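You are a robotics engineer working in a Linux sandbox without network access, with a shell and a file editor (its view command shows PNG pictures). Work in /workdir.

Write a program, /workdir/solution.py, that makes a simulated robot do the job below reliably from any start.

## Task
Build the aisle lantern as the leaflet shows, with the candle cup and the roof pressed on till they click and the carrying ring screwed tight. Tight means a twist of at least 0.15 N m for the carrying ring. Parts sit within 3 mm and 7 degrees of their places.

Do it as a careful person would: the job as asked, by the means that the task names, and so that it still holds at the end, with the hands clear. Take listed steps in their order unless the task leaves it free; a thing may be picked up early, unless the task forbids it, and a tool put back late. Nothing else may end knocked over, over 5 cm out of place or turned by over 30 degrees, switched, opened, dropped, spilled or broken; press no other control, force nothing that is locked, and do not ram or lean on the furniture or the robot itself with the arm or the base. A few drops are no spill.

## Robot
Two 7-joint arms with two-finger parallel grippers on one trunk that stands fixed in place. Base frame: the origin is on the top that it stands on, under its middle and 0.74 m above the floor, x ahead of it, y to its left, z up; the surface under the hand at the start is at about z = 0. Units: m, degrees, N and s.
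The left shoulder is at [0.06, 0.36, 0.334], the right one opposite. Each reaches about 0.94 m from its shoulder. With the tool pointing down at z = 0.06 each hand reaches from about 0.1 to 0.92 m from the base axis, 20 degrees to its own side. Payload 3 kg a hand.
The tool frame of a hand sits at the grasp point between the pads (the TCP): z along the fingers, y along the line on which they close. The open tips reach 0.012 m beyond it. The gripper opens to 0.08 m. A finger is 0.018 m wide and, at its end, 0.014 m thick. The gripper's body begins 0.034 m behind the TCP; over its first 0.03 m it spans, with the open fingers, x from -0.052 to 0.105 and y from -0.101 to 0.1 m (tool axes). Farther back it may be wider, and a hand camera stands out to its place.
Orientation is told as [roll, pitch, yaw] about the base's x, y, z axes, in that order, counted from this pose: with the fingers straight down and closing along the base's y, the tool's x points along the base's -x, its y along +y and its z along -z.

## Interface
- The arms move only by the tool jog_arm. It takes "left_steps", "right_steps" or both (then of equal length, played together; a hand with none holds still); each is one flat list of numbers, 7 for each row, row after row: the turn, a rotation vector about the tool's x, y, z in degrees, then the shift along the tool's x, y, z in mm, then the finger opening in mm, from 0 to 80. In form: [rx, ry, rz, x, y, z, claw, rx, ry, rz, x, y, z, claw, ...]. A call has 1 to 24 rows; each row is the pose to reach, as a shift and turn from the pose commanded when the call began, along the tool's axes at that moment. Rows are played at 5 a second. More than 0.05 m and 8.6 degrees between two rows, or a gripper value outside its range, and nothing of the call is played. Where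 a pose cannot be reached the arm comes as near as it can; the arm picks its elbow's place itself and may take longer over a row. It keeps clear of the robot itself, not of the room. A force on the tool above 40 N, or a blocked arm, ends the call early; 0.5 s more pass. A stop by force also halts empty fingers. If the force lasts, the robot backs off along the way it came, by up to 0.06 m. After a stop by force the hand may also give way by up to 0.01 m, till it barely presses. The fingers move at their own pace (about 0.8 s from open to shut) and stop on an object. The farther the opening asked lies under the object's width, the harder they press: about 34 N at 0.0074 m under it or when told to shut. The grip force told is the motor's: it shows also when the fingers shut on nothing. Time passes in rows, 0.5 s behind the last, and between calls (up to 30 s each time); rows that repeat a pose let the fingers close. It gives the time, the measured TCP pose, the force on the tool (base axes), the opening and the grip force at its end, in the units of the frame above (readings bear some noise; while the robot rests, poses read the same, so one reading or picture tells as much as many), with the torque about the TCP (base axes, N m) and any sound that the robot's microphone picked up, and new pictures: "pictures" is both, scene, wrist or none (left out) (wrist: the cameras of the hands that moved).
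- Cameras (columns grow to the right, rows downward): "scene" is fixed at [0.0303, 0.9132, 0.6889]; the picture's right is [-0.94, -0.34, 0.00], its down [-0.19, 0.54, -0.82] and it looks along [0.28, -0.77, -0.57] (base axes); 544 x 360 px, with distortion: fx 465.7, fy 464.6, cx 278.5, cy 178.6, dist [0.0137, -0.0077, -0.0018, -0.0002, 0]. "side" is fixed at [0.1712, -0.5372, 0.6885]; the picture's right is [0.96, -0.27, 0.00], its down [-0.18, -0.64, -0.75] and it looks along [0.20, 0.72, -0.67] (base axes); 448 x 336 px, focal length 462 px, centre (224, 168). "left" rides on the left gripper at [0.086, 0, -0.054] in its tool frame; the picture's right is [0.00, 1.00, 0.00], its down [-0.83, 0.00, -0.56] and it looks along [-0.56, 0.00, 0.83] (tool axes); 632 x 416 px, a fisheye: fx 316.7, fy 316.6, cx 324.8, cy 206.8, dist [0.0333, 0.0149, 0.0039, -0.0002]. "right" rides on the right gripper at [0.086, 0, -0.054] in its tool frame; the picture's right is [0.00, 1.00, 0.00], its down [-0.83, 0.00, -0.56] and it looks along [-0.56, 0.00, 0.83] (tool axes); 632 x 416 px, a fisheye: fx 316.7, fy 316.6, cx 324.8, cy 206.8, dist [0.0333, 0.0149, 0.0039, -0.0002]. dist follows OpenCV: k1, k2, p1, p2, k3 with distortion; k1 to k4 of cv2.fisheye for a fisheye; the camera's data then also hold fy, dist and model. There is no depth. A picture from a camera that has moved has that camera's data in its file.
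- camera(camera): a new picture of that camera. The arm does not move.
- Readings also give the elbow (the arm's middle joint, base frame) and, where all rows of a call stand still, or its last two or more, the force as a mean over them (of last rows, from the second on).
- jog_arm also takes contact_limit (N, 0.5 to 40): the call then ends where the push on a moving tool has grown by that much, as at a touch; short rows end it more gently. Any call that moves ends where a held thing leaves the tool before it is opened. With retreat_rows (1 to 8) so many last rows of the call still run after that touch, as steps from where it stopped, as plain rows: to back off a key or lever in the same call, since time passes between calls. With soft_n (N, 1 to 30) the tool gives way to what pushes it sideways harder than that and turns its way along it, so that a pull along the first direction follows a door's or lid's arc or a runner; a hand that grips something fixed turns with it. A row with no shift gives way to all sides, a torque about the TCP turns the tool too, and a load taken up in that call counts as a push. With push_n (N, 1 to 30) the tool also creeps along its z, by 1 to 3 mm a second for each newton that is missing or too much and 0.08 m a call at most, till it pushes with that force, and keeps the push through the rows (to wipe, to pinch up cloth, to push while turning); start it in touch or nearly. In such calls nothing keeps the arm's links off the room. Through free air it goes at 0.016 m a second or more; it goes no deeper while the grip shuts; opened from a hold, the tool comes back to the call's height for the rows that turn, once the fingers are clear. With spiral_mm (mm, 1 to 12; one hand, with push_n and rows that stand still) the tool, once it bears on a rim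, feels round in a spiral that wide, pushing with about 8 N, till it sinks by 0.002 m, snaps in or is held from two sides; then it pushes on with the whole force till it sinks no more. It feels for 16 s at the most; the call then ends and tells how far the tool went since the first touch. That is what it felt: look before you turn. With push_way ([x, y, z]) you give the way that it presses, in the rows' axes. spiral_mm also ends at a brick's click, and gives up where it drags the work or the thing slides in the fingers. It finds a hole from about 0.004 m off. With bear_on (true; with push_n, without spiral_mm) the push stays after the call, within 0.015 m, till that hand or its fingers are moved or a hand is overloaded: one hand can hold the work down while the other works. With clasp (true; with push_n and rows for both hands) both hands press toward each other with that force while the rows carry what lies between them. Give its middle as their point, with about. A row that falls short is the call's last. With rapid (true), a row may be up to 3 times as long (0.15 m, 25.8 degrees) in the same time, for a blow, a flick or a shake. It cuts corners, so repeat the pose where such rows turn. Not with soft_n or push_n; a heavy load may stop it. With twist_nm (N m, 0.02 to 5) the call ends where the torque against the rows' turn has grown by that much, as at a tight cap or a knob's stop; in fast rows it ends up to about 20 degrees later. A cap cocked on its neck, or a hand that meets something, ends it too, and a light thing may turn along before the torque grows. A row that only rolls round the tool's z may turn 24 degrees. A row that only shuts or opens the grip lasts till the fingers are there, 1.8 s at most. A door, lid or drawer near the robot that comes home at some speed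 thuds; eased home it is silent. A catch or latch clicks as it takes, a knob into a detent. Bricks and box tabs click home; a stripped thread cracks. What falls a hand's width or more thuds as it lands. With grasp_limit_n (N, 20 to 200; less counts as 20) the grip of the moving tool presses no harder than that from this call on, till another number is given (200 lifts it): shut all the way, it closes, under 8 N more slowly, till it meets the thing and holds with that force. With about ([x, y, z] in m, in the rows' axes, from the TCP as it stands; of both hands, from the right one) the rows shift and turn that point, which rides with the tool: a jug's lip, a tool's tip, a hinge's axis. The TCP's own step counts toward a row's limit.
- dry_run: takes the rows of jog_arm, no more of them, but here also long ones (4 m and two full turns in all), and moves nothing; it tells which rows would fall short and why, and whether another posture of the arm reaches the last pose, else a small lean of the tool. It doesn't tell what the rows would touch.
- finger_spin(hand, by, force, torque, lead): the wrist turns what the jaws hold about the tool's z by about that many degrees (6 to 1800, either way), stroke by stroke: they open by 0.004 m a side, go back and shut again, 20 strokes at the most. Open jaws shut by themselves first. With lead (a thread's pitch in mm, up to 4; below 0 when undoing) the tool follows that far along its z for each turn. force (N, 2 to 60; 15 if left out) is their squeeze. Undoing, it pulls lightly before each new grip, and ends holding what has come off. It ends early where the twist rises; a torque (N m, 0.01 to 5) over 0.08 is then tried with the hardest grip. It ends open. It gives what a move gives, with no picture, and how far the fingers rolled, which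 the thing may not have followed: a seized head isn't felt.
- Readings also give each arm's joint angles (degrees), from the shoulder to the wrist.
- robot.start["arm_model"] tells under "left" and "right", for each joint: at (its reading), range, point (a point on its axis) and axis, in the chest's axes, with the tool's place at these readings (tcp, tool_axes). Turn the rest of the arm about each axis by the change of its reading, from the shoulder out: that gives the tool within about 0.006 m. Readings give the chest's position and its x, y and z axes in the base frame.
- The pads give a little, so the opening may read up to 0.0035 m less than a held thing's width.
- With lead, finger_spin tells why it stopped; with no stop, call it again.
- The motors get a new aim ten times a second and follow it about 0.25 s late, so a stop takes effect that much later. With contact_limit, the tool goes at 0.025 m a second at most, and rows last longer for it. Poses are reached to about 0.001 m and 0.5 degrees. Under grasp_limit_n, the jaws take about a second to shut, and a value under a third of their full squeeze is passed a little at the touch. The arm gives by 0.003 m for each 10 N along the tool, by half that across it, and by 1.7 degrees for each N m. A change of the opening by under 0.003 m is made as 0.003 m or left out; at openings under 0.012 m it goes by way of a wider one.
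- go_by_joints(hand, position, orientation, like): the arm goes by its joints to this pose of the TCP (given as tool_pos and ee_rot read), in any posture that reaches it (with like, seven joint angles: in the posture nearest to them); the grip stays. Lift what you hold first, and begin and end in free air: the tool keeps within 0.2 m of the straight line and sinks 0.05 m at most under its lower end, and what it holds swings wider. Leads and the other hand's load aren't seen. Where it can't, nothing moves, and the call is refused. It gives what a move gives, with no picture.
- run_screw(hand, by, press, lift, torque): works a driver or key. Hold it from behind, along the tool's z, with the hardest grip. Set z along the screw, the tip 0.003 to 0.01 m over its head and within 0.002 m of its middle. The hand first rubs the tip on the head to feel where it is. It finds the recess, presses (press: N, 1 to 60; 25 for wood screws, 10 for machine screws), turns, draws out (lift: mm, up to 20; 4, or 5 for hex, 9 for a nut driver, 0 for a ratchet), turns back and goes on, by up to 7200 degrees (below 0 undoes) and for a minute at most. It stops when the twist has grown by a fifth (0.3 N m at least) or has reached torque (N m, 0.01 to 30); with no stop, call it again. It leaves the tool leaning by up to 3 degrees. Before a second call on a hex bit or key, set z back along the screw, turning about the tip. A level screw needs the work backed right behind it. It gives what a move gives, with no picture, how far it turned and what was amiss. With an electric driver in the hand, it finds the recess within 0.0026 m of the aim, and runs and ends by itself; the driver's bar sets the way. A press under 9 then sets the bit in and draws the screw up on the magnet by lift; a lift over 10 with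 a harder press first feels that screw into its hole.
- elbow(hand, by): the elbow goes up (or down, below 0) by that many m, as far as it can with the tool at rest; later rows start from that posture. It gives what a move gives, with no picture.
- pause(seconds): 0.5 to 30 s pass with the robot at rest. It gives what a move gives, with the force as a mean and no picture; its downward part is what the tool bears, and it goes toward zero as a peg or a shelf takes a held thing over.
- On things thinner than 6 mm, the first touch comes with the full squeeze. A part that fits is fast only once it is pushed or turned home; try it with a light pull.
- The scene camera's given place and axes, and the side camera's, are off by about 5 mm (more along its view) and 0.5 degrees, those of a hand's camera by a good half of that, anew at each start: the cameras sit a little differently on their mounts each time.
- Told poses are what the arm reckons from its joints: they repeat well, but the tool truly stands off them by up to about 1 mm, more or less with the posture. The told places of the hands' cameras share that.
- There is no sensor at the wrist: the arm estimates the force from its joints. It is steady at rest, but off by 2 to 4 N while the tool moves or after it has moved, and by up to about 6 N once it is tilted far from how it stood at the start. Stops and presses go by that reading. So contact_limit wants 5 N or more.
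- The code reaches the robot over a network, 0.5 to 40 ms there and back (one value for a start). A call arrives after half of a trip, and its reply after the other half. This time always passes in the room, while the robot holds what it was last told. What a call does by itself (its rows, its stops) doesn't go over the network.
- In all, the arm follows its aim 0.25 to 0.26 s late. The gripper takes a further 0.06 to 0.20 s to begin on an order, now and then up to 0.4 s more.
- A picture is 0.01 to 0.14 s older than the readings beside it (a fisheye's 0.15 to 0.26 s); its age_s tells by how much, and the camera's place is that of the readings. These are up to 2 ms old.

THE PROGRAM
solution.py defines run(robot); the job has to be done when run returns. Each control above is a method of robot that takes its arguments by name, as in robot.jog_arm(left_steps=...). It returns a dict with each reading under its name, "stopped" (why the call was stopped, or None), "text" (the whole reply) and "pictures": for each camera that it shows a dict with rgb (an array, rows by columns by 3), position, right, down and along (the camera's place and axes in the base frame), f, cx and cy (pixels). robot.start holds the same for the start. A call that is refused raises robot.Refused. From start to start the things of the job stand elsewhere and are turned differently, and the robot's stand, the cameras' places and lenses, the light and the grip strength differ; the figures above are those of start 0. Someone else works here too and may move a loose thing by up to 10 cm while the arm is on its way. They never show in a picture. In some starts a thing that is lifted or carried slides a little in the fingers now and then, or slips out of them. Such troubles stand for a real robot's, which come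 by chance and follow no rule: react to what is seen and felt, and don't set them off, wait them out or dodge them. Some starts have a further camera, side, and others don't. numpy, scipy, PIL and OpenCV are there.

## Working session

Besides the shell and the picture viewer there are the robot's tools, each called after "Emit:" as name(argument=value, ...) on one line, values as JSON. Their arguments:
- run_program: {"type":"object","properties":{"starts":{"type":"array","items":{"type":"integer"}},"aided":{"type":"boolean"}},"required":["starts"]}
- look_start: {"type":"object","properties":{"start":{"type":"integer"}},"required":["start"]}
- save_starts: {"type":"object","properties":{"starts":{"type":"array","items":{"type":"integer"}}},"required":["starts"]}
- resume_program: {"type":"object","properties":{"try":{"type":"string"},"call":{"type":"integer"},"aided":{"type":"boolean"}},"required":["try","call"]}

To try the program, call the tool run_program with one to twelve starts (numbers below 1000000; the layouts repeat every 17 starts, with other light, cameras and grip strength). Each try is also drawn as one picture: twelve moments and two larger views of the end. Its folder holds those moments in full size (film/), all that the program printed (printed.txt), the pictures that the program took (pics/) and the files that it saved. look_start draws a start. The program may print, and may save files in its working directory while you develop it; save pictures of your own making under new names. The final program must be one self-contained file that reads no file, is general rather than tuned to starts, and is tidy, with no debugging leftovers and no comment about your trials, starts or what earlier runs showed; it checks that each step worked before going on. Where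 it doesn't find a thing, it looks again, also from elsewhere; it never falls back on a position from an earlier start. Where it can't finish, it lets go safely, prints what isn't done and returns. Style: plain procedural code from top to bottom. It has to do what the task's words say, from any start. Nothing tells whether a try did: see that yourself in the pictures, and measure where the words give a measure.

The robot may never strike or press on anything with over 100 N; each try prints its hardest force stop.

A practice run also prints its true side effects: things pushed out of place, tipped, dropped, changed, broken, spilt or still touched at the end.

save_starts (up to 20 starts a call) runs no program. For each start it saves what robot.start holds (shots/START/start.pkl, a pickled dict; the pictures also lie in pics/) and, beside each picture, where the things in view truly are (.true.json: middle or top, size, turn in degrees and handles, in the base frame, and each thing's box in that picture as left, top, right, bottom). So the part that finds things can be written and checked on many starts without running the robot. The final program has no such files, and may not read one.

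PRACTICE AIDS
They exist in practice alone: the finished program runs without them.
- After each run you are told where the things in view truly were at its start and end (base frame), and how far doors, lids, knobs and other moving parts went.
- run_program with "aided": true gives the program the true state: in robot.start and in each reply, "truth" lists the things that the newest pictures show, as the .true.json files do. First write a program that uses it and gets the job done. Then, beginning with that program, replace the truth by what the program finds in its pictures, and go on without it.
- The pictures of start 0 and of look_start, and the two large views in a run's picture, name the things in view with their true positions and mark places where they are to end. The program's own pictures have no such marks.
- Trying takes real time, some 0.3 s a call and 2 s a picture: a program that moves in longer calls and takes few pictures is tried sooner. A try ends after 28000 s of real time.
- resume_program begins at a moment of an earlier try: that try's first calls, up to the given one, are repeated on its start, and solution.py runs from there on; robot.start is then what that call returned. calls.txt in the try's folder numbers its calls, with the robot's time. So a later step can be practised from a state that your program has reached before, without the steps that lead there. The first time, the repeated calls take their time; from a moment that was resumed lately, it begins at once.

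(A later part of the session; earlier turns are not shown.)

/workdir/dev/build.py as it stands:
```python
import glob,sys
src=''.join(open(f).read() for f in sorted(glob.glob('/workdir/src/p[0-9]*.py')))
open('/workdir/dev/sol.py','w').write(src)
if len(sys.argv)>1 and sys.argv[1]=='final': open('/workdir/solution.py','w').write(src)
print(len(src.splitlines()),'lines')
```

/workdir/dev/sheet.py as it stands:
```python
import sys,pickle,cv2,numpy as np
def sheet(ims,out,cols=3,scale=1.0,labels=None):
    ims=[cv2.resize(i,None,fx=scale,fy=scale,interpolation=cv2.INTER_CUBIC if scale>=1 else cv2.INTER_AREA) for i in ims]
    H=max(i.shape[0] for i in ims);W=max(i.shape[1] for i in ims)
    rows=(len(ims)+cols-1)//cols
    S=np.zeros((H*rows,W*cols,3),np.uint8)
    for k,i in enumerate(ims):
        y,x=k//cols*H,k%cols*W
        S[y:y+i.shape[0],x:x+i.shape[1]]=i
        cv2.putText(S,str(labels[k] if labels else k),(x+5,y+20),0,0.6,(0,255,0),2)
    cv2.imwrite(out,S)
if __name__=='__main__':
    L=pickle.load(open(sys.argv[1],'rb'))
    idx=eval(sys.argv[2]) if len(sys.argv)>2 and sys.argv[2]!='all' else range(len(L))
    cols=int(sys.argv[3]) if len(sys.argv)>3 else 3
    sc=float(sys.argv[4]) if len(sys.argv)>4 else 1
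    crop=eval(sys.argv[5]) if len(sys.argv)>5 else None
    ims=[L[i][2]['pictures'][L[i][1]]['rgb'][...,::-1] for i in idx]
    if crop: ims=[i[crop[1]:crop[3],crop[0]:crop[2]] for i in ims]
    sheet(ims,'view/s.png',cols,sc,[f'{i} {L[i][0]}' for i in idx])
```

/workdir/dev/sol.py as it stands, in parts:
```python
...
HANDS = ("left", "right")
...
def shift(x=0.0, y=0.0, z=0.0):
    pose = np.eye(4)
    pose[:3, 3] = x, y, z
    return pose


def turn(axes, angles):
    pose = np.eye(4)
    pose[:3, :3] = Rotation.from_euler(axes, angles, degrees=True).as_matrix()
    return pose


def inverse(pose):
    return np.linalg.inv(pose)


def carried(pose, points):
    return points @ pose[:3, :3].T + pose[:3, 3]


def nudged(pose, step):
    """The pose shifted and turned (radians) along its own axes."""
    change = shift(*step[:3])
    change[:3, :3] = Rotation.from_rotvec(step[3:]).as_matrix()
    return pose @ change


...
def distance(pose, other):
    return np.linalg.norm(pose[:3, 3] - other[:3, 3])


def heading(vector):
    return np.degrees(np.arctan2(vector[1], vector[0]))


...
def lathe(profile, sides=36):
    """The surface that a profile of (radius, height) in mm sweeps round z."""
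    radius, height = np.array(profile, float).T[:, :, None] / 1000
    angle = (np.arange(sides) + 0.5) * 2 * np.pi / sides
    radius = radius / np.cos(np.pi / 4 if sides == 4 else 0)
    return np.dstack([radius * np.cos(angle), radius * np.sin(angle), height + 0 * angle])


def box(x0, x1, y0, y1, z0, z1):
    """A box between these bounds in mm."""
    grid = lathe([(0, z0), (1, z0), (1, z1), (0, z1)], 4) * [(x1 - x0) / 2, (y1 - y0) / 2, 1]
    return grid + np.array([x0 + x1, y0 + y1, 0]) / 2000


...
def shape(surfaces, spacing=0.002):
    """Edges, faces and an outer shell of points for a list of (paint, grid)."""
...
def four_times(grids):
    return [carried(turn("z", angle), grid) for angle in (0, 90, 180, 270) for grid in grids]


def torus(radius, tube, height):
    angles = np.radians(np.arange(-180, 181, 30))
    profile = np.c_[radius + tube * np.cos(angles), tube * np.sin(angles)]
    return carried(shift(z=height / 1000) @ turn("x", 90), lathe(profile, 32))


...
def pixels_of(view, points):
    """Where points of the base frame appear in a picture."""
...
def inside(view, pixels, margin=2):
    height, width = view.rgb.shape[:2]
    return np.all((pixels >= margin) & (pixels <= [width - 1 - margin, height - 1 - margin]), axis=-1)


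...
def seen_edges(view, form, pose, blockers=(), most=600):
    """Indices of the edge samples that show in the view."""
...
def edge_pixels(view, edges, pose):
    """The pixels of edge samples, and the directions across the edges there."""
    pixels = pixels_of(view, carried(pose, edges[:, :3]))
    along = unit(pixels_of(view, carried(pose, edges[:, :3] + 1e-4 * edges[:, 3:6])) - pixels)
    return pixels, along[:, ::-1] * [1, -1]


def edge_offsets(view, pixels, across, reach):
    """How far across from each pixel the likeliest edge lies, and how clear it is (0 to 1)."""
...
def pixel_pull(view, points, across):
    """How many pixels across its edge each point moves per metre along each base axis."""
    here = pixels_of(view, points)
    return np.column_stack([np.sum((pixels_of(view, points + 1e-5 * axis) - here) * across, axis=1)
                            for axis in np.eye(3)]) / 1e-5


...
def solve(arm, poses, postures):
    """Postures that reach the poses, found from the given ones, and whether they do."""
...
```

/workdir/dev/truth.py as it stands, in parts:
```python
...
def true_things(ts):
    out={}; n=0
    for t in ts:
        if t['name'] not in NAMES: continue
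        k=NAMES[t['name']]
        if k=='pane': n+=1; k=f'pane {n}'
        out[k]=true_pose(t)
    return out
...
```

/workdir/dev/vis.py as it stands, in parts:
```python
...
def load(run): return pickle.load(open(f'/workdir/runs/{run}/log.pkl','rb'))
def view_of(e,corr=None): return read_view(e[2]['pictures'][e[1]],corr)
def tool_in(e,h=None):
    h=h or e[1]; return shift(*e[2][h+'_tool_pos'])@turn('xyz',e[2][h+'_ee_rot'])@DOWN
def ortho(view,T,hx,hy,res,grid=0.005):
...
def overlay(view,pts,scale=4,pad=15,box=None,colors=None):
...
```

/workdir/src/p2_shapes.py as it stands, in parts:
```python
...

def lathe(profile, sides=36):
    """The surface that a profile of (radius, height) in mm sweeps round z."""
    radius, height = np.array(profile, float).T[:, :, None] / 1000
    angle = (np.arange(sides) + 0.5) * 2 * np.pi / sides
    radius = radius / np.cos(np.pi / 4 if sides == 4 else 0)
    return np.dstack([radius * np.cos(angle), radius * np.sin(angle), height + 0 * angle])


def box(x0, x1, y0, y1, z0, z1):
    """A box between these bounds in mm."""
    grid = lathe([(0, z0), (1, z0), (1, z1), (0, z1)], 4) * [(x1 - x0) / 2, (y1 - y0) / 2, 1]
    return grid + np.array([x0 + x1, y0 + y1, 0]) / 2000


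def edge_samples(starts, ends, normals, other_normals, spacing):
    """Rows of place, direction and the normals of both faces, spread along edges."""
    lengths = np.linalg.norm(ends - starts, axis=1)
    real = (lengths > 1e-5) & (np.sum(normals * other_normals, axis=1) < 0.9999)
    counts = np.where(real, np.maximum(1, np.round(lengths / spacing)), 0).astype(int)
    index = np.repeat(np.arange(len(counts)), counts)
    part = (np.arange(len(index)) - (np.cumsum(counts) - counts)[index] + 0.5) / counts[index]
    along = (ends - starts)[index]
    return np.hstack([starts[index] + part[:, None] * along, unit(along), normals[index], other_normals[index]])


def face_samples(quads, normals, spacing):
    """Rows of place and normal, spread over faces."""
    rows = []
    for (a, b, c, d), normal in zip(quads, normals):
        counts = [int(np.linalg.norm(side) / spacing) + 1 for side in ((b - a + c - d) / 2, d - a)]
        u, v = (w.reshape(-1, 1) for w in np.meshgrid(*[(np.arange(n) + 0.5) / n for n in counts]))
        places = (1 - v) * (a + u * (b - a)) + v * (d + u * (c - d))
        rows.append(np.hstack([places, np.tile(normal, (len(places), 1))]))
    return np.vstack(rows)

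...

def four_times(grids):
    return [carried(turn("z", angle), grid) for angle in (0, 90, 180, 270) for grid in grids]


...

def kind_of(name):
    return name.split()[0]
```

View /workdir/view/s.png

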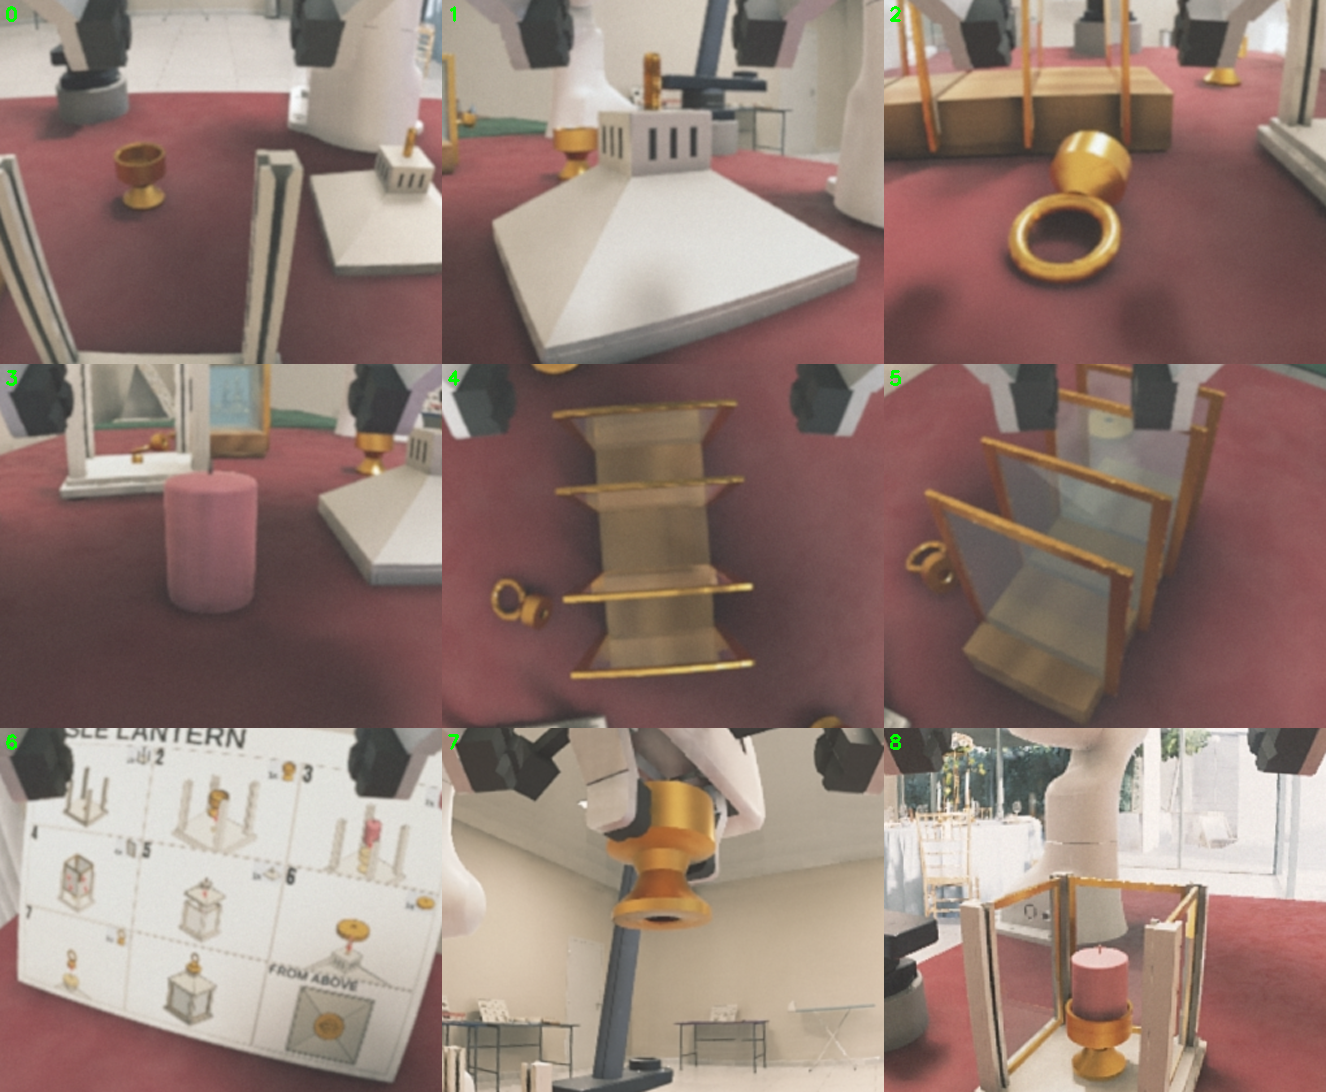

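```bash
cd /workdir/dev; cat > bundle.py <<'E'
from vis import *
import sol
PAR={
'frame':dict(h0=67,z0=8,h1=63,z1=18,pr=5,pz=26,pi=44.5,po=58.5,pt=143),
'cup':dict(fr=18,fz=3,sr=9,sz=12,sz2=20,br=22.5,bz=28,top=48,ir=19.3,fl=33),
'candle':dict(r=18,h=46),
'roof':dict(h=63,e=10,c=18,cz=50,ct=68,sr=4,st=92),
'hood':dict(r=27,w=6,dr=12,dz=12,hr=4.5),
'ring':dict(r=14,h=12,cr=6,cz=20,hr=4.5,R=16,t=2.8,tz=36.5),
'block':dict(x=96,y=40,z=32),
}
def make(k,p):
    p=SimpleNamespace(**p)
    if k=='frame': return [("white",lathe([(0,0),(p.h0,0),(p.h0,p.z0),(p.h1,p.z0),(p.h1,p.z1),(0,p.z1)],4)),("brass",lathe([(p.pr,p.z1),(p.pr,p.pz),(0,p.pz)],16))]+[("white",g) for g in four_times([box(p.pi,p.po,p.pi,p.po,p.z1,p.pt)])]
    if k=='cup': return [("brass",lathe([(0,0),(p.fr,0),(p.fr,p.fz),(p.sr,p.sz),(p.sr,p.sz2),(p.br,p.bz),(p.br,p.top),(p.ir,p.top),(p.ir,p.fl),(0,p.fl)]))]
    if k=='candle': return [("pink",lathe([(0,0),(p.r,0),(p.r,p.h),(0,p.h)]))]
    if k=='roof': return [("white",lathe([(0,0),(p.h,0),(p.h,p.e),(p.c,p.cz),(p.c,p.ct),(0,p.ct)],4)),("brass",lathe([(p.sr,p.ct),(p.sr,p.st),(0,p.st)],16))]
    if k=='hood': return [("brass",lathe([(p.hr,0),(p.r,0),(p.r,p.w),(p.dr,p.dz),(p.hr,p.dz),(p.hr,0)]))]
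    if k=='ring': return [("brass",lathe([(0,10),(p.hr,10),(p.hr,0),(p.r,0),(p.r,p.h),(p.cr,p.cz),(0,p.cz)])),("brass",torus(p.R,p.t,p.tz))]
    if k=='block': return [("wood",box(-p.x,p.x,-p.y,p.y,0,p.z))]
def derivs(k,p):
    f=shape(make(k,p)); D={}
    for n in p:
        for e in (1e-3,-1e-3):
            g=shape(make(k,{**p,n:p[n]+e}))
            if len(g.edges)==len(f.edges): D[n]=(g.edges[:,:3]-f.edges[:,:3])/e; break
    return f,D
FING=shape([('dark',box(-11,11,-70,70,-40,14))])
def bundle(obs,free,sched=(8,6,4,3,3,2,2,2),state=None,fixed=()):
    S=state or {}
    def var(key,init,sig):
        if key not in S: S[key]=dict(x=np.zeros(len(sig)),init=init,sig=np.array(sig,float))
        return S[key]
    for it,reach in enumerate(sched):
        forms={k:derivs(k,PAR[k]) if k in free and reach<=4 else (shape(make(k,PAR[k])),{}) for k in {o[3] for o in obs}}
        rows=[]; info=[]
        for run,i,e,k,T0,v0 in obs:
            c=var(('cam',run,e[1]),None,[.003]*3+[.006]*3); j=var(('jit',run,i),None,[.0003]*3+[.001]*3)
            ab=shift(*T0[:3,3]); key=('thing',run,k,tuple(T0[:2,3].round(2)))
            t=var(key,T0,[.0007,.0007,.0003,.001,.001,.02] if k!='ring' else [.005,.005,.005,.05,.05,.05])
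            v=SimpleNamespace(**{**v0.__dict__}); v.camera=nudged(v0.camera,c['x']+j['x'])
            ab=shift(*t['init'][:3,3]); fr=nudged(ab,t['x']); P=fr@inverse(ab)@t['init']
            f,D=forms[k]; idx=seen_edges(v,f,P,[(FING,tool_in(e))],900)
            if len(idx)<10: continue
            ed=f.edges[idx]; px,ac=edge_pixels(v,ed,P); off,cl=edge_offsets(v,px,ac,reach)
            pts=carried(P,ed[:,:3]); pull=pixel_pull(v,pts,ac)
            pf=pull@fr[:3,:3]; Jt=np.hstack([pf,np.cross(carried(inverse(fr),pts),pf)])
            pc=pull@v.camera[:3,:3]; Jc=-np.hstack([pc,np.cross(carried(inverse(v.camera),pts),pc)])
            blocks=[(('cam',run,e[1]),Jc),(('jit',run,i),Jc),(key,Jt)]
            for n,d in D.items():
                if (k,n) in fixed: continue
                var(('par',k,n),None,[1.0]); blocks.append((('par',k,n),np.sum(pull*(d[idx]@P[:3,:3].T),1)[:,None]))
            rows.append((blocks,off,cl)); info.append((run,i,k,v,P,f,idx,off,cl))
        keys=list(S); pos=dict(zip(keys,np.cumsum([0]+[len(S[k]['x']) for k in keys]))); n=sum(len(S[k]['x']) for k in keys)
        sig=np.concatenate([S[k]['sig'] for k in keys]); x=np.concatenate([S[k]['x'] for k in keys]); d=np.zeros(n)
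        for _ in range(4):
            A=np.diag(1/sig**2); b=-x/sig**2
            for blocks,off,cl in rows:
                ix=np.concatenate([pos[k]+np.arange(J.shape[1]) for k,J in blocks]); J=np.hstack([J for k,J in blocks])
                w=cl/(1+((off-J@d[ix])/(0.3*reach))**2)**2
                A[np.ix_(ix,ix)]+=J.T*w@J; b[ix]+=J.T*w@off
            d=np.linalg.solve(A,b)
        for k in keys:
            dk=d[pos[k]:pos[k]+len(S[k]['x'])]
            if k[0]=='par': PAR[k[1]][k[2]]+=float(dk[0])
            else: S[k]['x']+=dk
    return S,info
def gather(run,idx=None,kinds=None,rng=0.36):
    L=load(run); obs=[]
    for i,e in enumerate(L):
        if e[1] not in HANDS or (idx is not None and i not in idx): continue
        v=view_of(e); T=true_things(e[2]['truth'])
        for k,P in T.items():
            if k in kinds and distance(P,v.camera)<rng and inside(v,pixels_of(v,P[:3,3]),60): obs.append((run,i,e,k,P,v))
    return obs
def report(S):
    for k,s in S.items():
        if k[0]=='cam': print(k,s['x'][:3]*1000,np.degrees(s['x'][3:]))
    J=np.array([s['x'] for k,s in S.items() if k[0]=='jit']); print('jitter',J.std(0)*1000)
    for k,p in PAR.items(): print(k,{n:round(v,2) for n,v in p.items()})
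def all_obs(kinds):
    obs=[]
    for run in ('004_start8','017_start7','017_start11','017_start12','014_start3','014_start10','014_start14'):
        o=gather(run,None,kinds)
        if run=='017_start7': o=[x for x in o if not(x[3]=='frame' and x[1]<3)]
        if run=='017_start11': o=[x for x in o if not(x[3]=='roof' and x[1]<3)]
        obs+=o
    return obs
E
python3 - <<'E'
from bundle import *
import time; t=time.time()
obs=all_obs(('frame','roof','candle','hood','cup','ring','block')); print(len(obs))
S,info=bundle([o for o in obs if o[3] in('roof','candle','hood','frame')],(),(10,8,6,5))
S,info=bundle(obs,list(PAR),(8,6,4,4,4,3,3,2,2,2),S)
report(S); print(time.time()-t)
pickle.dump((S,PAR),open('bundle.pkl','wb'))
sel=[x for x in info if (x[0],x[1],x[2]) in [('017_start7',8,'frame'),('017_start7',9,'frame'),('017_start7',8,'ring'),('004_start8',24,'ring'),('017_start11',4,'hood'),('017_start7',4,'cup'),('004_start8',14,'cup'),('017_start7',4,'roof'),('004_start8',1,'frame')]]
sheet([overlay(v,carried(P,f.edges[idx,:3]),430) for _,_,_,v,P,f,idx,_,_ in sel],'../view/s.png',3,1)
E
```

```text
136
('cam', '004_start8', 'right') [ 1.6555 -1.4263 -1.317 ] [-0.211   0.5463 -0.0878]
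('cam', '017_start7', 'left') [-1.0026 -0.3268 -4.9944] [-0.3099  0.0096  0.1689]
('cam', '017_start11', 'right') [0.42   2.5858 3.491 ] [-0.1219  0.0956 -0.1536]
('cam', '017_start12', 'right') [-0.7571  1.699  -2.7862] [-0.2128  0.0699  0.0666]
('cam', '014_start3', 'right') [0.2941 0.44   3.7174] [-0.029  -0.2043  0.2906]
('cam', '014_start3', 'left') [-1.628   1.0954 -3.9403] [ 0.0358  0.2073 -0.309 ]
('cam', '014_start10', 'right') [ 0.6896 -1.3392  5.8611] [-0.3691  0.3174  0.2738]
('cam', '014_start14', 'right') [-0.8671 -1.0623  8.2887] [-0.0703  0.1124  0.0527]
('cam', '014_start14', 'left') [-0.2904 -3.3041  6.6613] [-0.3518  0.0264  0.2081]
('cam', '014_start10', 'left') [-0.4402 -1.7954 -9.3233] [ 0.0711 -0.1736 -0.3413]
jitter [0.1512 0.2161 0.1505 0.5366 0.4383 0.4045]
frame {'h0': 67.28, 'z0': 7.27, 'h1': 61.88, 'z1': 16.69, 'pr': 6.19, 'pz': 17.53, 'pi': 44.9, 'po': 59.13, 'pt': 140.33}
cup {'fr': 18.94, 'fz': 0.8, 'sr': 6.64, 'sz': 13.65, 'sz2': 20.0, 'br': 22.26, 'bz': 27.09, 'top': 45.49, 'ir': 18.49, 'fl': 30.74}
candle {'r': 17.98, 'h': 47.79}
roof {'h': 63.24, 'e': 10.27, 'c': 17.82, 'cz': 48.74, 'ct': 66.9, 'sr': 3.89, 'st': 90.34}
hood {'r': 27.11, 'w': 8.42, 'dr': 15.78, 'dz': 11.5, 'hr': 4.47}
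ring {'r': 13.75, 'h': 11.24, 'cr': 4.52, 'cz': 20.94, 'hr': 4.63, 'R': 14.89, 't': 2.46, 'tz': 36.07}
block {'x': 96.07, 'y': 40.07, 'z': 29.63}
12.995218276977539
```

View /workdir/view/s.png

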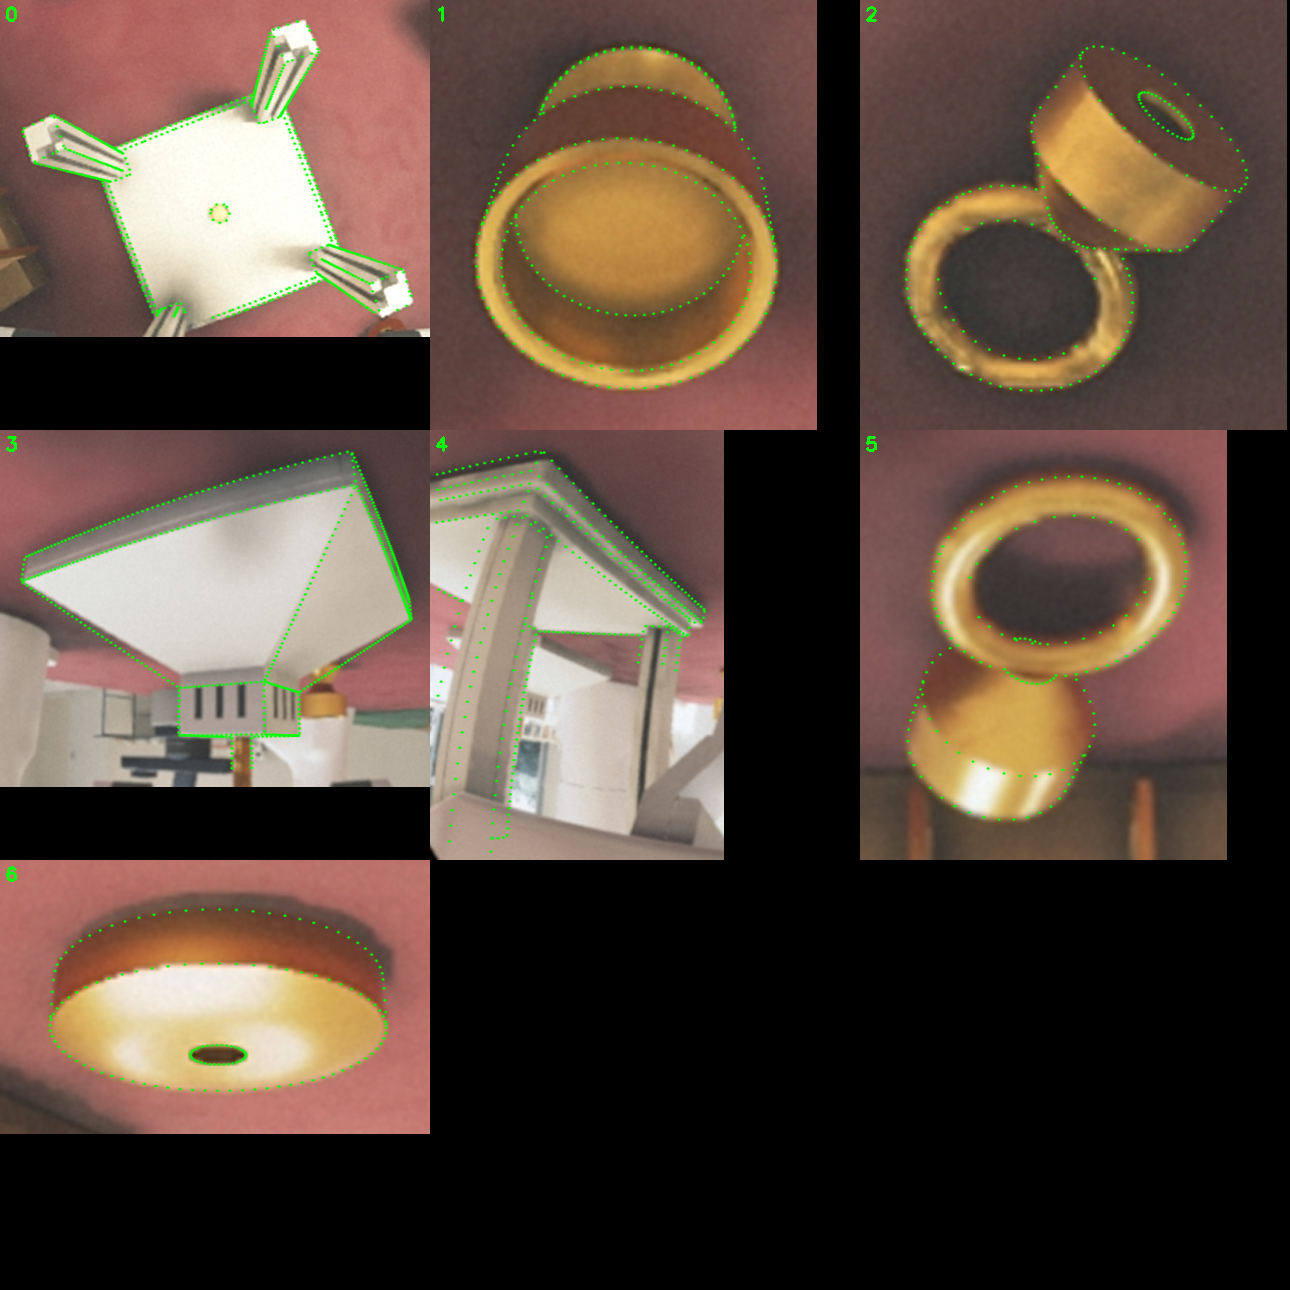

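```bash
cd /workdir/dev; python3 - <<'E'
from bundle import *
import bundle as B
S,P=pickle.load(open('bundle.pkl','rb')); PAR.update(P)
for k,names in dict(frame=['z0','z1','pz','pt'],cup=['fz','bz','top','fl'],roof=['e','cz','ct','st'],block=['z'],hood=['w','dz'],candle=['h']).items():
    for n in names: PAR[k][n]+=1.3
PAR['frame'].update(pt=143,pz=24,pr=5); PAR['cup']['top']=48; PAR['roof']['ct']=68; PAR['block']['z']=32
old=B.seen_edges
def se(v,f,P,b,m):
    i=old(v,f,P,b,m); return i[carried(P,f.edges[i,:3])[:,2]>0.0015]
B.seen_edges=se
obs=all_obs(('frame','roof','candle','hood','cup','ring','block'))
S,info=bundle(obs,list(PAR),(4,4,3,3,2,2,2),S,fixed=[('roof','ct'),('cup','fz')])
report(S)
print([(k[1][4:],k[2],round(s['x'][2]*1000,1)) for k,s in S.items() if k[0]=='thing' and k[1] in('004_start8','017_start7')])
pickle.dump((S,PAR),open('bundle.pkl','wb'))
ims=[]
for run,i,k,v,P,f,idx,off,cl in info:
    if k=='frame' and run=='004_start8' and i in(0,4,5,6,7,8):
        posts=[P@turn('z',a)@shift(0.0515,0.0515,0.143) for a in(0,90,180,270)]
        T=min(posts,key=lambda T:np.linalg.norm(pixels_of(v,T[:3,3])-v.centre))
        ims.append(ortho(v,T,0.012,0.012,0.00006,0.002))
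        print(i,carried(inverse(T),v.camera[:3,3]))
sheet(ims,'../view/s.png',3,1)
E
```

```text
('cam', '004_start8', 'right') [ 1.6588 -1.1746 -2.3146] [-0.2268  0.5416 -0.0941]
('cam', '017_start7', 'left') [-1.2742  0.8137 -6.0353] [-0.1818  0.1107  0.1551]
('cam', '017_start11', 'right') [0.3707 3.3386 2.5027] [-0.1057  0.1307 -0.078 ]
('cam', '017_start12', 'right') [-1.1299  2.3555 -3.634 ] [-0.2142  0.1052  0.0232]
('cam', '014_start3', 'right') [0.2992 1.2448 2.5962] [-0.0718 -0.2043  0.2924]
('cam', '014_start3', 'left') [-1.5754  1.8344 -5.0212] [-0.0159  0.1956 -0.3203]
('cam', '014_start10', 'right') [ 0.529  -0.4059  4.7287] [-0.3764  0.3723  0.2033]
('cam', '014_start14', 'right') [-0.8486 -0.1509  7.2367] [-0.0653  0.1087  0.0531]
('cam', '014_start14', 'left') [-0.2896 -2.5528  5.592 ] [-0.4041  0.0273  0.1957]
('cam', '014_start10', 'left') [ -0.3229  -1.3945 -10.5195] [-0.024  -0.2087 -0.3062]
jitter [0.1491 0.1565 0.1315 0.4161 0.4199 0.3522]
frame {'h0': 67.18, 'z0': 9.29, 'h1': 61.74, 'z1': 19.16, 'pr': 6.17, 'pz': 19.58, 'pi': 44.81, 'po': 59.01, 'pt': 142.07}
cup {'fr': 18.94, 'fz': 2.1, 'sr': 6.76, 'sz': 15.34, 'sz2': 20.0, 'br': 22.25, 'bz': 28.65, 'top': 47.03, 'ir': 18.48, 'fl': 32.31}
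candle {'r': 17.97, 'h': 49.29}
roof {'h': 63.28, 'e': 11.18, 'c': 17.82, 'cz': 49.73, 'ct': 68.0, 'sr': 3.9, 'st': 91.26}
hood {'r': 27.18, 'w': 8.99, 'dr': 15.78, 'dz': 12.09, 'hr': 4.48}
ring {'r': 13.75, 'h': 11.23, 'cr': 4.5, 'cz': 20.93, 'hr': 4.62, 'R': 14.86, 't': 2.48, 'tz': 36.01}
block {'x': 95.97, 'y': 40.03, 'z': 31.36}
[('start8', 'frame', np.float64(0.3)), ('start8', 'hood', np.float64(0.1)), ('start8', 'candle', np.float64(-0.2)), ('start8', 'roof', np.float64(-0.5)), ('start7', 'candle', np.float64(0.1)), ('start7', 'roof', np.float64(-0.2)), ('start7', 'hood', np.float64(0.1)), ('start7', 'frame', np.float64(-0.2)), ('start7', 'frame', np.float64(0.0)), ('start8', 'ring', np.float64(0.6)), ('start8', 'block', np.float64(0.1)), ('start8', 'cup', np.float64(0.3)), ('start7', 'ring', np.float64(0.5)), ('start7', 'cup', np.float64(0.1)), ('start7', 'block', np.float64(0.0))]
0 [-0.0503 -0.0491  0.1582]
4 [ 0.0026 -0.001   0.1269]
5 [-0.0382 -0.0008  0.1272]
6 [0.0339 0.0308 0.1192]
```

View /workdir/view/s.png

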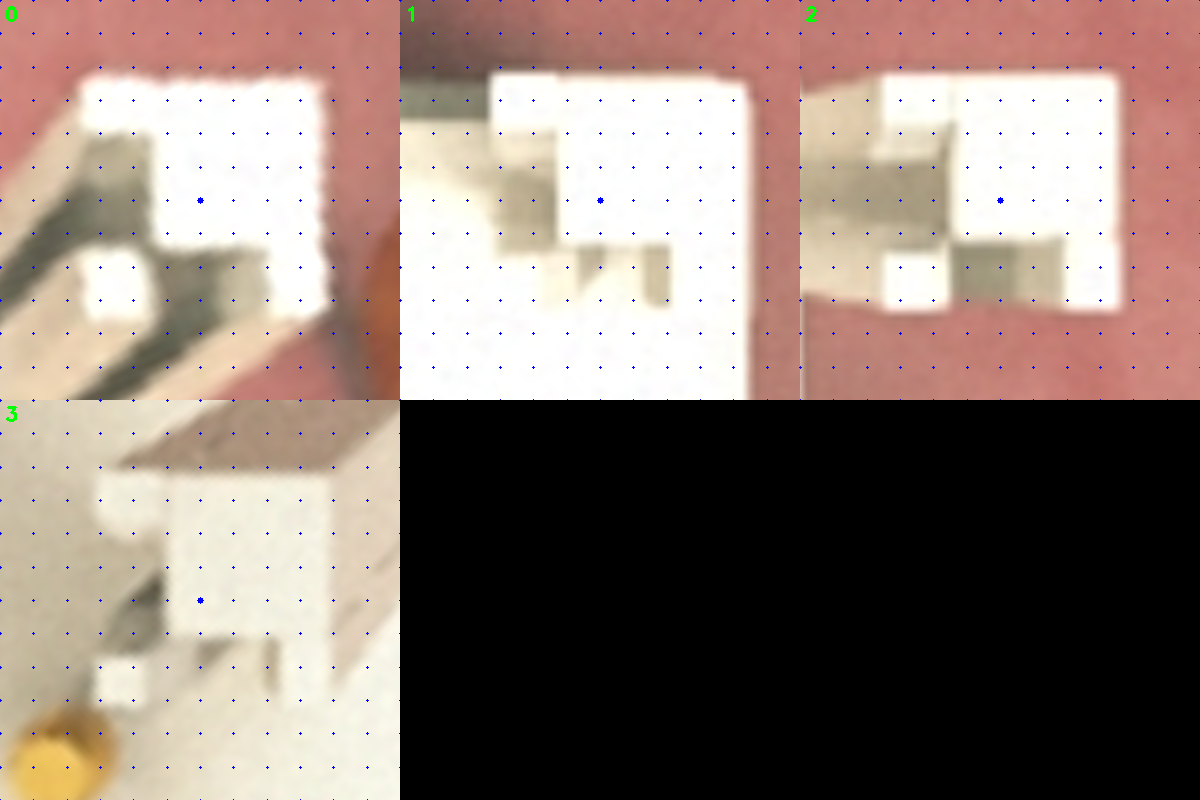

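```bash
cd /workdir/dev; python3 - <<'E'
from bundle import *
S,P=pickle.load(open('bundle.pkl','rb')); PAR.update(P)
def cv(run,i):
    e=load(run)[i]; v=view_of(e); v.camera=nudged(v.camera,S[('cam',run,e[1])]['x']+S.get(('jit',run,i),{'x':0})['x']); return v,true_things(e[2]['truth'])
def pose(run,k,T):
    t=S[('thing',run,k,tuple(T[k][:2,3].round(2)))]; ab=shift(*t['init'][:3,3]); return nudged(ab,t['x'])@inverse(ab)@t['init']
def facing(v,P):
    return P@turn('z',heading(carried(inverse(P),v.camera[:3,3]))+90)@turn('x',90)
ims=[]
v,T=cv('017_start7',8); F=pose('017_start7','frame',T)
c=min([F@turn('z',a) for a in(0,90,180,270)],key=lambda A:np.linalg.norm(carried(A,np.array([.067,.067,0]))-v.camera[:3,3]))
print(carried(inverse(c),v.camera[:3,3]))
ims.append(ortho(v,c@turn('z',45)@shift(0.09,0,0.01)@turn('x',90),0.02,0.02,0.0001,0.005))
v,T=cv('017_start7',9); F=pose('017_start7','frame',T)
ims.append(ortho(v,facing(v,F)@shift(0,0.02,0),0.02,0.02,0.0001,0.005))
v,T=cv('004_start8',6); F=pose('004_start8','frame',T)
ims.append(ortho(v,facing(v,F)@shift(0,0.02,0),0.02,0.02,0.0001,0.005))
v,T=cv('017_start7',4); C=pose('017_start7','roof',T)
ims.append(ortho(v,facing(v,C)@shift(0,0.08,0),0.02,0.02,0.0001,0.005))
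v,T=cv('017_start12',5)
for k in T:
    if k.startswith('pane'): print(k,carried(inverse(T[k]),v.camera[:3,3]))
k=min([k for k in T if k.startswith('pane')],key=lambda k:distance(T[k],v.camera))
ims.append(ortho(v,T[k]@shift(0,0,0.06)@turn('x',90),0.07,0.07,0.00035,0.01))
v,T=cv('017_start7',5); C=pose('017_start7','cup',T); 
v,T=cv('017_start7',2)
ims.append(ortho(v,facing(v,C)@shift(0,0.025,0),0.03,0.03,0.00015,0.005))
sheet(ims,'../view/s.png',3,1)
E
```

```text
[0.1648 0.1387 0.0765]
pane 1 [ 0.2087 -0.0657  0.1195]
pane 2 [ 0.2089 -0.0217  0.1195]
pane 3 [0.209  0.0294 0.1195]
pane 4 [0.2093 0.0744 0.1195]
```

View /workdir/view/s.png

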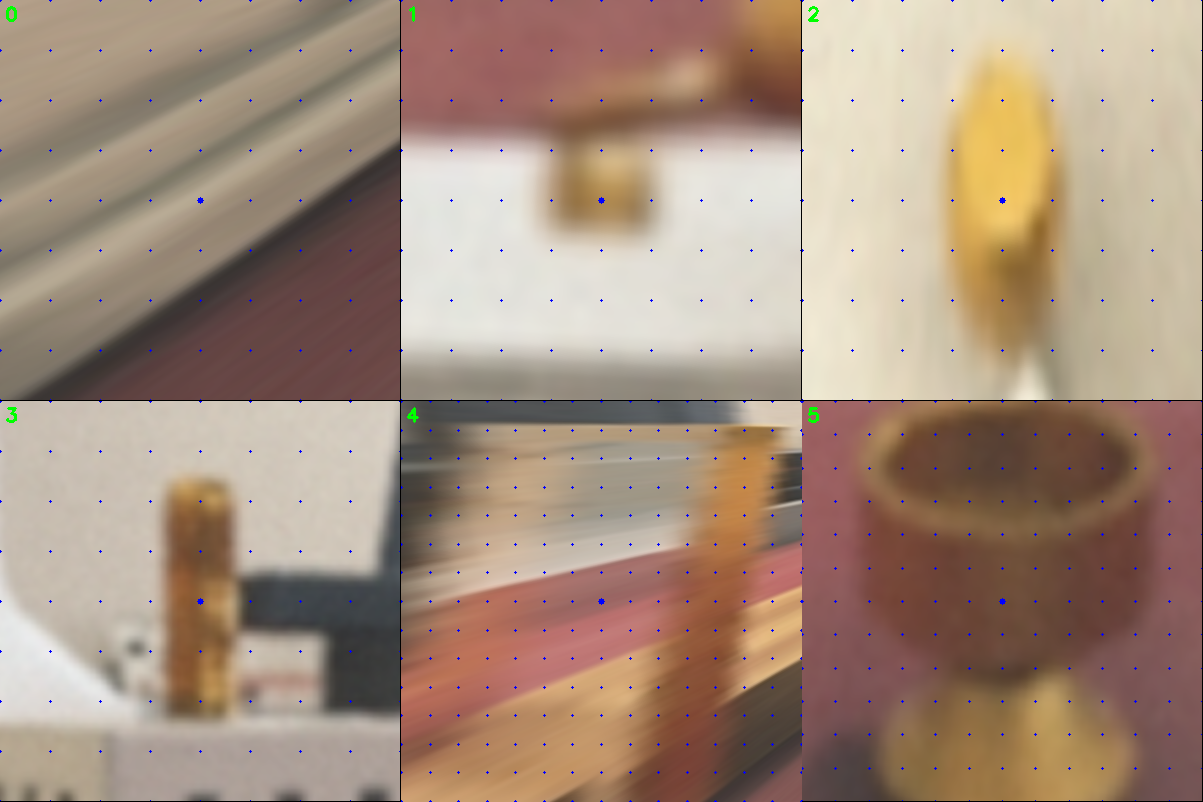

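```bash
cd /workdir; python3 - <<'E'
s=open('src/p2_shapes.py').read()
a=s.index('def lathe('); b=s.index('def edge_samples')
s=s[:a]+'''def lathe(profile, sides=36):
    """The surface that a profile of (radius, height) in mm sweeps round z."""
    angles = np.arange(sides) * 2 * np.pi / sides
    return np.array([[(radius * np.cos(a), radius * np.sin(a), z) for a in angles] for radius, z in profile]) / 1000


def stack(levels, x=0, y=0):
    """The surface through rectangles of (half length, half width, height) round (x, y), all in mm."""
    return np.array([[(x + u * length, y + v * width, z) for u, v in ((1, 1), (-1, 1), (-1, -1), (1, -1))]
                     for length, width, z in levels]) / 1000


def squares(levels, x=0, y=0):
    return stack([(half, half, z) for half, z in levels], x, y)


def torus(radius, tube, height):
    angles = np.radians(np.arange(-180, 181, 30))
    profile = np.column_stack([radius + tube * np.cos(angles), tube * np.sin(angles)])
    return carried(shift(z=height / 1000) @ turn("x", 90), lathe(profile, 32))


def post(inner, outer, floor, levels):
    """A corner post with a groove in each of two sides; levels are (outer wall of the grooves, height)."""
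    rows = [[(x, y, z) for x, y in ((outer, outer), (inner, outer), (inner, wall), (floor, wall), (floor, floor),
                                    (wall, floor), (wall, inner), (outer, inner))] for wall, z in levels]
    return np.array(rows + [[(outer - 1, outer - 1, levels[-1][1])] * 8]) / 1000


def four_times(*grids):
    return [("white", carried(turn("z", angle), grid)) for angle in (0, 90, 180, 270) for grid in grids]


'''+s[b:]
a=s.index('def four_times(grids)'); b=s.index('def kind_of')
s=s[:a]+'''SHAPES = {}


'''+s[b:]
open('src/p2_shapes.py','w').write(s)
s=open('dev/bundle.py').read()
a=s.index('PAR={'); b=s.index('def derivs')
s=s[:a]+'''PAR={
'frame':dict(h0=67.1,z0=7,h2=64.5,z2=12,h1=61.8,z1=18,pr=5.2,pz=25,pi=44.9,po=59,pt=142.3,fl=49.2,w0=54.1,w1=55.7,tz=135,i0=49.9,i1=48.3),
'cup':dict(fr=18.9,fz=3,sr=6.8,sz=15.3,br=22.3,bz=28.7,top=47.3,ir=18.5),
'candle':dict(r=18,h=48.5),
'roof':dict(h=63.2,e=11.1,c=17.85,cz=49.7,ct=68,sr=3.7,st=91.3),
'hood':dict(r=27.1,w=9,dr=15.8,dz=12,hr=4.5),
'ring':dict(r=13.8,h=11.2,cr=4.5,cz=21,hr=4.6,R=14.9,t=2.6,tz=36),
'block':dict(x=96,y=40,z=31.5),
'pane':dict(x=48.5,z=61.5,t=1.5,b=6),
}
def make(k,p):
    p=SimpleNamespace(**p)
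    if k=='frame': return [("white",squares([(0,0),(p.h0,0),(p.h0,p.z0),(p.h2,p.z0),(p.h2,p.z2),(p.h1,p.z2),(p.h1,p.z1),(0,p.z1)])),("brass",lathe([(p.pr,p.z1),(p.pr,p.pz),(0,p.pz)],16))]+four_times(post(p.pi,p.po,p.fl,[(p.w0,p.z1),(p.w0,p.tz),(p.w1,p.pt)]),np.vstack([squares([((i-p.pi)/2*k,z)],(i+p.pi)/2,(i+p.pi)/2) for i,z,k in((p.i0,p.z1,1),(p.i0,p.tz,1),(p.i1,p.pt,1),(p.i1,p.pt,0))]))
    if k=='cup': return [("brass",lathe([(0,0),(p.fr,0),(p.fr,p.fz),(p.sr,p.sz),(p.sr,20),(p.br,p.bz),(p.br,p.top),(p.ir,p.top),(p.ir,33),(0,33)]))]
    if k=='candle': return [("pink",lathe([(0,0),(p.r,0),(p.r,p.h),(0,p.h)]))]
    if k=='roof': return [("white",squares([(0,0),(p.h,0),(p.h,p.e),(p.c,p.cz),(p.c,p.ct),(0,p.ct)])),("brass",lathe([(p.sr,p.ct),(p.sr,p.st),(0,p.st)],16))]
    if k=='hood': return [("brass",lathe([(p.hr,0),(p.r,0),(p.r,p.w),(p.dr,p.dz),(p.hr,p.dz),(p.hr,0)]))]
    if k=='ring': return [("brass",lathe([(0,10),(p.hr,10),(p.hr,0),(p.r,0),(p.r,p.h),(p.cr,p.cz),(0,p.cz)])),("brass",torus(p.R,p.t,p.tz))]
    if k=='block': return [("wood",stack([(0,0,0),(p.x,p.y,0),(p.x,p.y,p.z),(0,0,p.z)]))]
    if k=='pane': return [("brass",carried(shift(z=0.0615)@turn('x',90),stack([(p.x-p.b,p.z-p.b,-p.t),(p.x,p.z,-p.t),(p.x,p.z,p.t),(p.x-p.b,p.z-p.b,p.t),(p.x-p.b,p.z-p.b,-p.t)])))]
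'''+s[b:]
s=s.replace("box(-11,11,-70,70,-40,14)","stack([(0,0,-40),(11,70,-40),(11,70,14),(0,0,14)])")
s=s.replace("if k!='ring' else [.005,.005,.005,.05,.05,.05])","if k not in('ring','pane') else [.005,.005,.005,.05,.05,.05] if k=='ring' else [.001,.003,.0005,.04,.04,.02])")
s=s.replace("            if k in kinds and","            k=kind_of(k)\n            if k in kinds and")
s=s.replace("tuple(T0[:2,3].round(2))","tuple(T0[:2,3].round(2))")
open('dev/bundle.py','w').write(s)
E
python3 dev/build.py; cd dev; python3 - <<'E'
from bundle import *
import bundle as B
S,P=pickle.load(open('bundle.pkl','rb'))
S={k:v for k,v in S.items() if k[0]!='par'}
old=B.seen_edges
def se(v,f,P,b,m):
    i=old(v,f,P,b,m); return i[carried(P,f.edges[i,:3])[:,2]>0.0015]
B.seen_edges=se
obs=all_obs(('frame','roof','candle','hood','cup','ring','block','pane'))
S,info=bundle(obs,list(PAR),(6,5,3,3,2,2,2,1.5,1.5),S,fixed=[('roof','ct'),('cup','fz'),('frame','pz')])
report(S)
pickle.dump((S,PAR),open('bundle.pkl','wb'))
sel=[x for x in info if (x[0],x[1],x[2]) in [('017_start7',8,'frame'),('004_start8',1,'frame'),('004_start8',3,'frame'),('004_start8',27,'pane')]][:4]
sheet([overlay(v,carried(P,f.edges[idx[::2],:3]),640) for _,_,_,v,P,f,idx,_,_ in sel],'../view/s.png',2,1)
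E
```

```text
645 lines
('cam', '004_start8', 'right') [ 1.6094 -1.2588 -2.0646] [-0.2318  0.5656 -0.12  ]
('cam', '017_start7', 'left') [-0.717   0.5598 -5.9562] [-0.241  -0.0298  0.2534]
('cam', '017_start11', 'right') [0.3029 3.2431 2.9077] [-0.1106  0.1548 -0.1094]
('cam', '017_start12', 'right') [-1.7355  2.3733 -3.6124] [-0.2036  0.2025  0.0342]
('cam', '014_start3', 'right') [0.2293 1.1221 2.142 ] [-0.1643 -0.188   0.2939]
('cam', '014_start3', 'left') [-1.4657  1.7489 -5.4436] [-0.0836  0.1712 -0.3255]
('cam', '014_start10', 'right') [ 0.8917 -0.5479  4.4224] [-0.4286  0.2347  0.3706]
('cam', '014_start14', 'right') [-0.9368 -0.0374  6.6705] [-0.0998  0.1374  0.0316]
('cam', '014_start14', 'left') [-0.2329 -2.3514  4.9647] [-0.4468  0.0211  0.1588]
('cam', '014_start10', 'left') [ -0.1196  -0.1874 -10.9707] [ 0.2884 -0.234  -0.2374]
jitter [0.1491 0.1672 0.143  0.3704 0.4306 0.4128]
frame {'h0': 67.19, 'z0': 9.51, 'h2': 67.2, 'z2': 9.51, 'h1': 61.79, 'z1': 20.14, 'pr': 5.48, 'pz': 25, 'pi': 44.91, 'po': 59.08, 'pt': 142.28, 'fl': 48.98, 'w0': 53.91, 'w1': 55.91, 'tz': 138.11, 'i0': 50.06, 'i1': 48.16}
cup {'fr': 19.06, 'fz': 3, 'sr': 6.62, 'sz': 15.74, 'br': 22.22, 'bz': 29.0, 'top': 47.44, 'ir': 18.31}
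candle {'r': 18.0, 'h': 48.96}
roof {'h': 63.24, 'e': 11.16, 'c': 17.78, 'cz': 49.57, 'ct': 68, 'sr': 3.92, 'st': 91.15}
hood {'r': 27.19, 'w': 8.69, 'dr': 15.8, 'dz': 11.81, 'hr': 4.48}
ring {'r': 13.81, 'h': 11.24, 'cr': 4.45, 'cz': 21.0, 'hr': 5.02, 'R': 14.91, 't': 2.51, 'tz': 36.08}
block {'x': 96.07, 'y': 40.05, 'z': 31.05}
pane {'x': 48.09, 'z': 61.9, 't': 1.44, 'b': 7.39}
```

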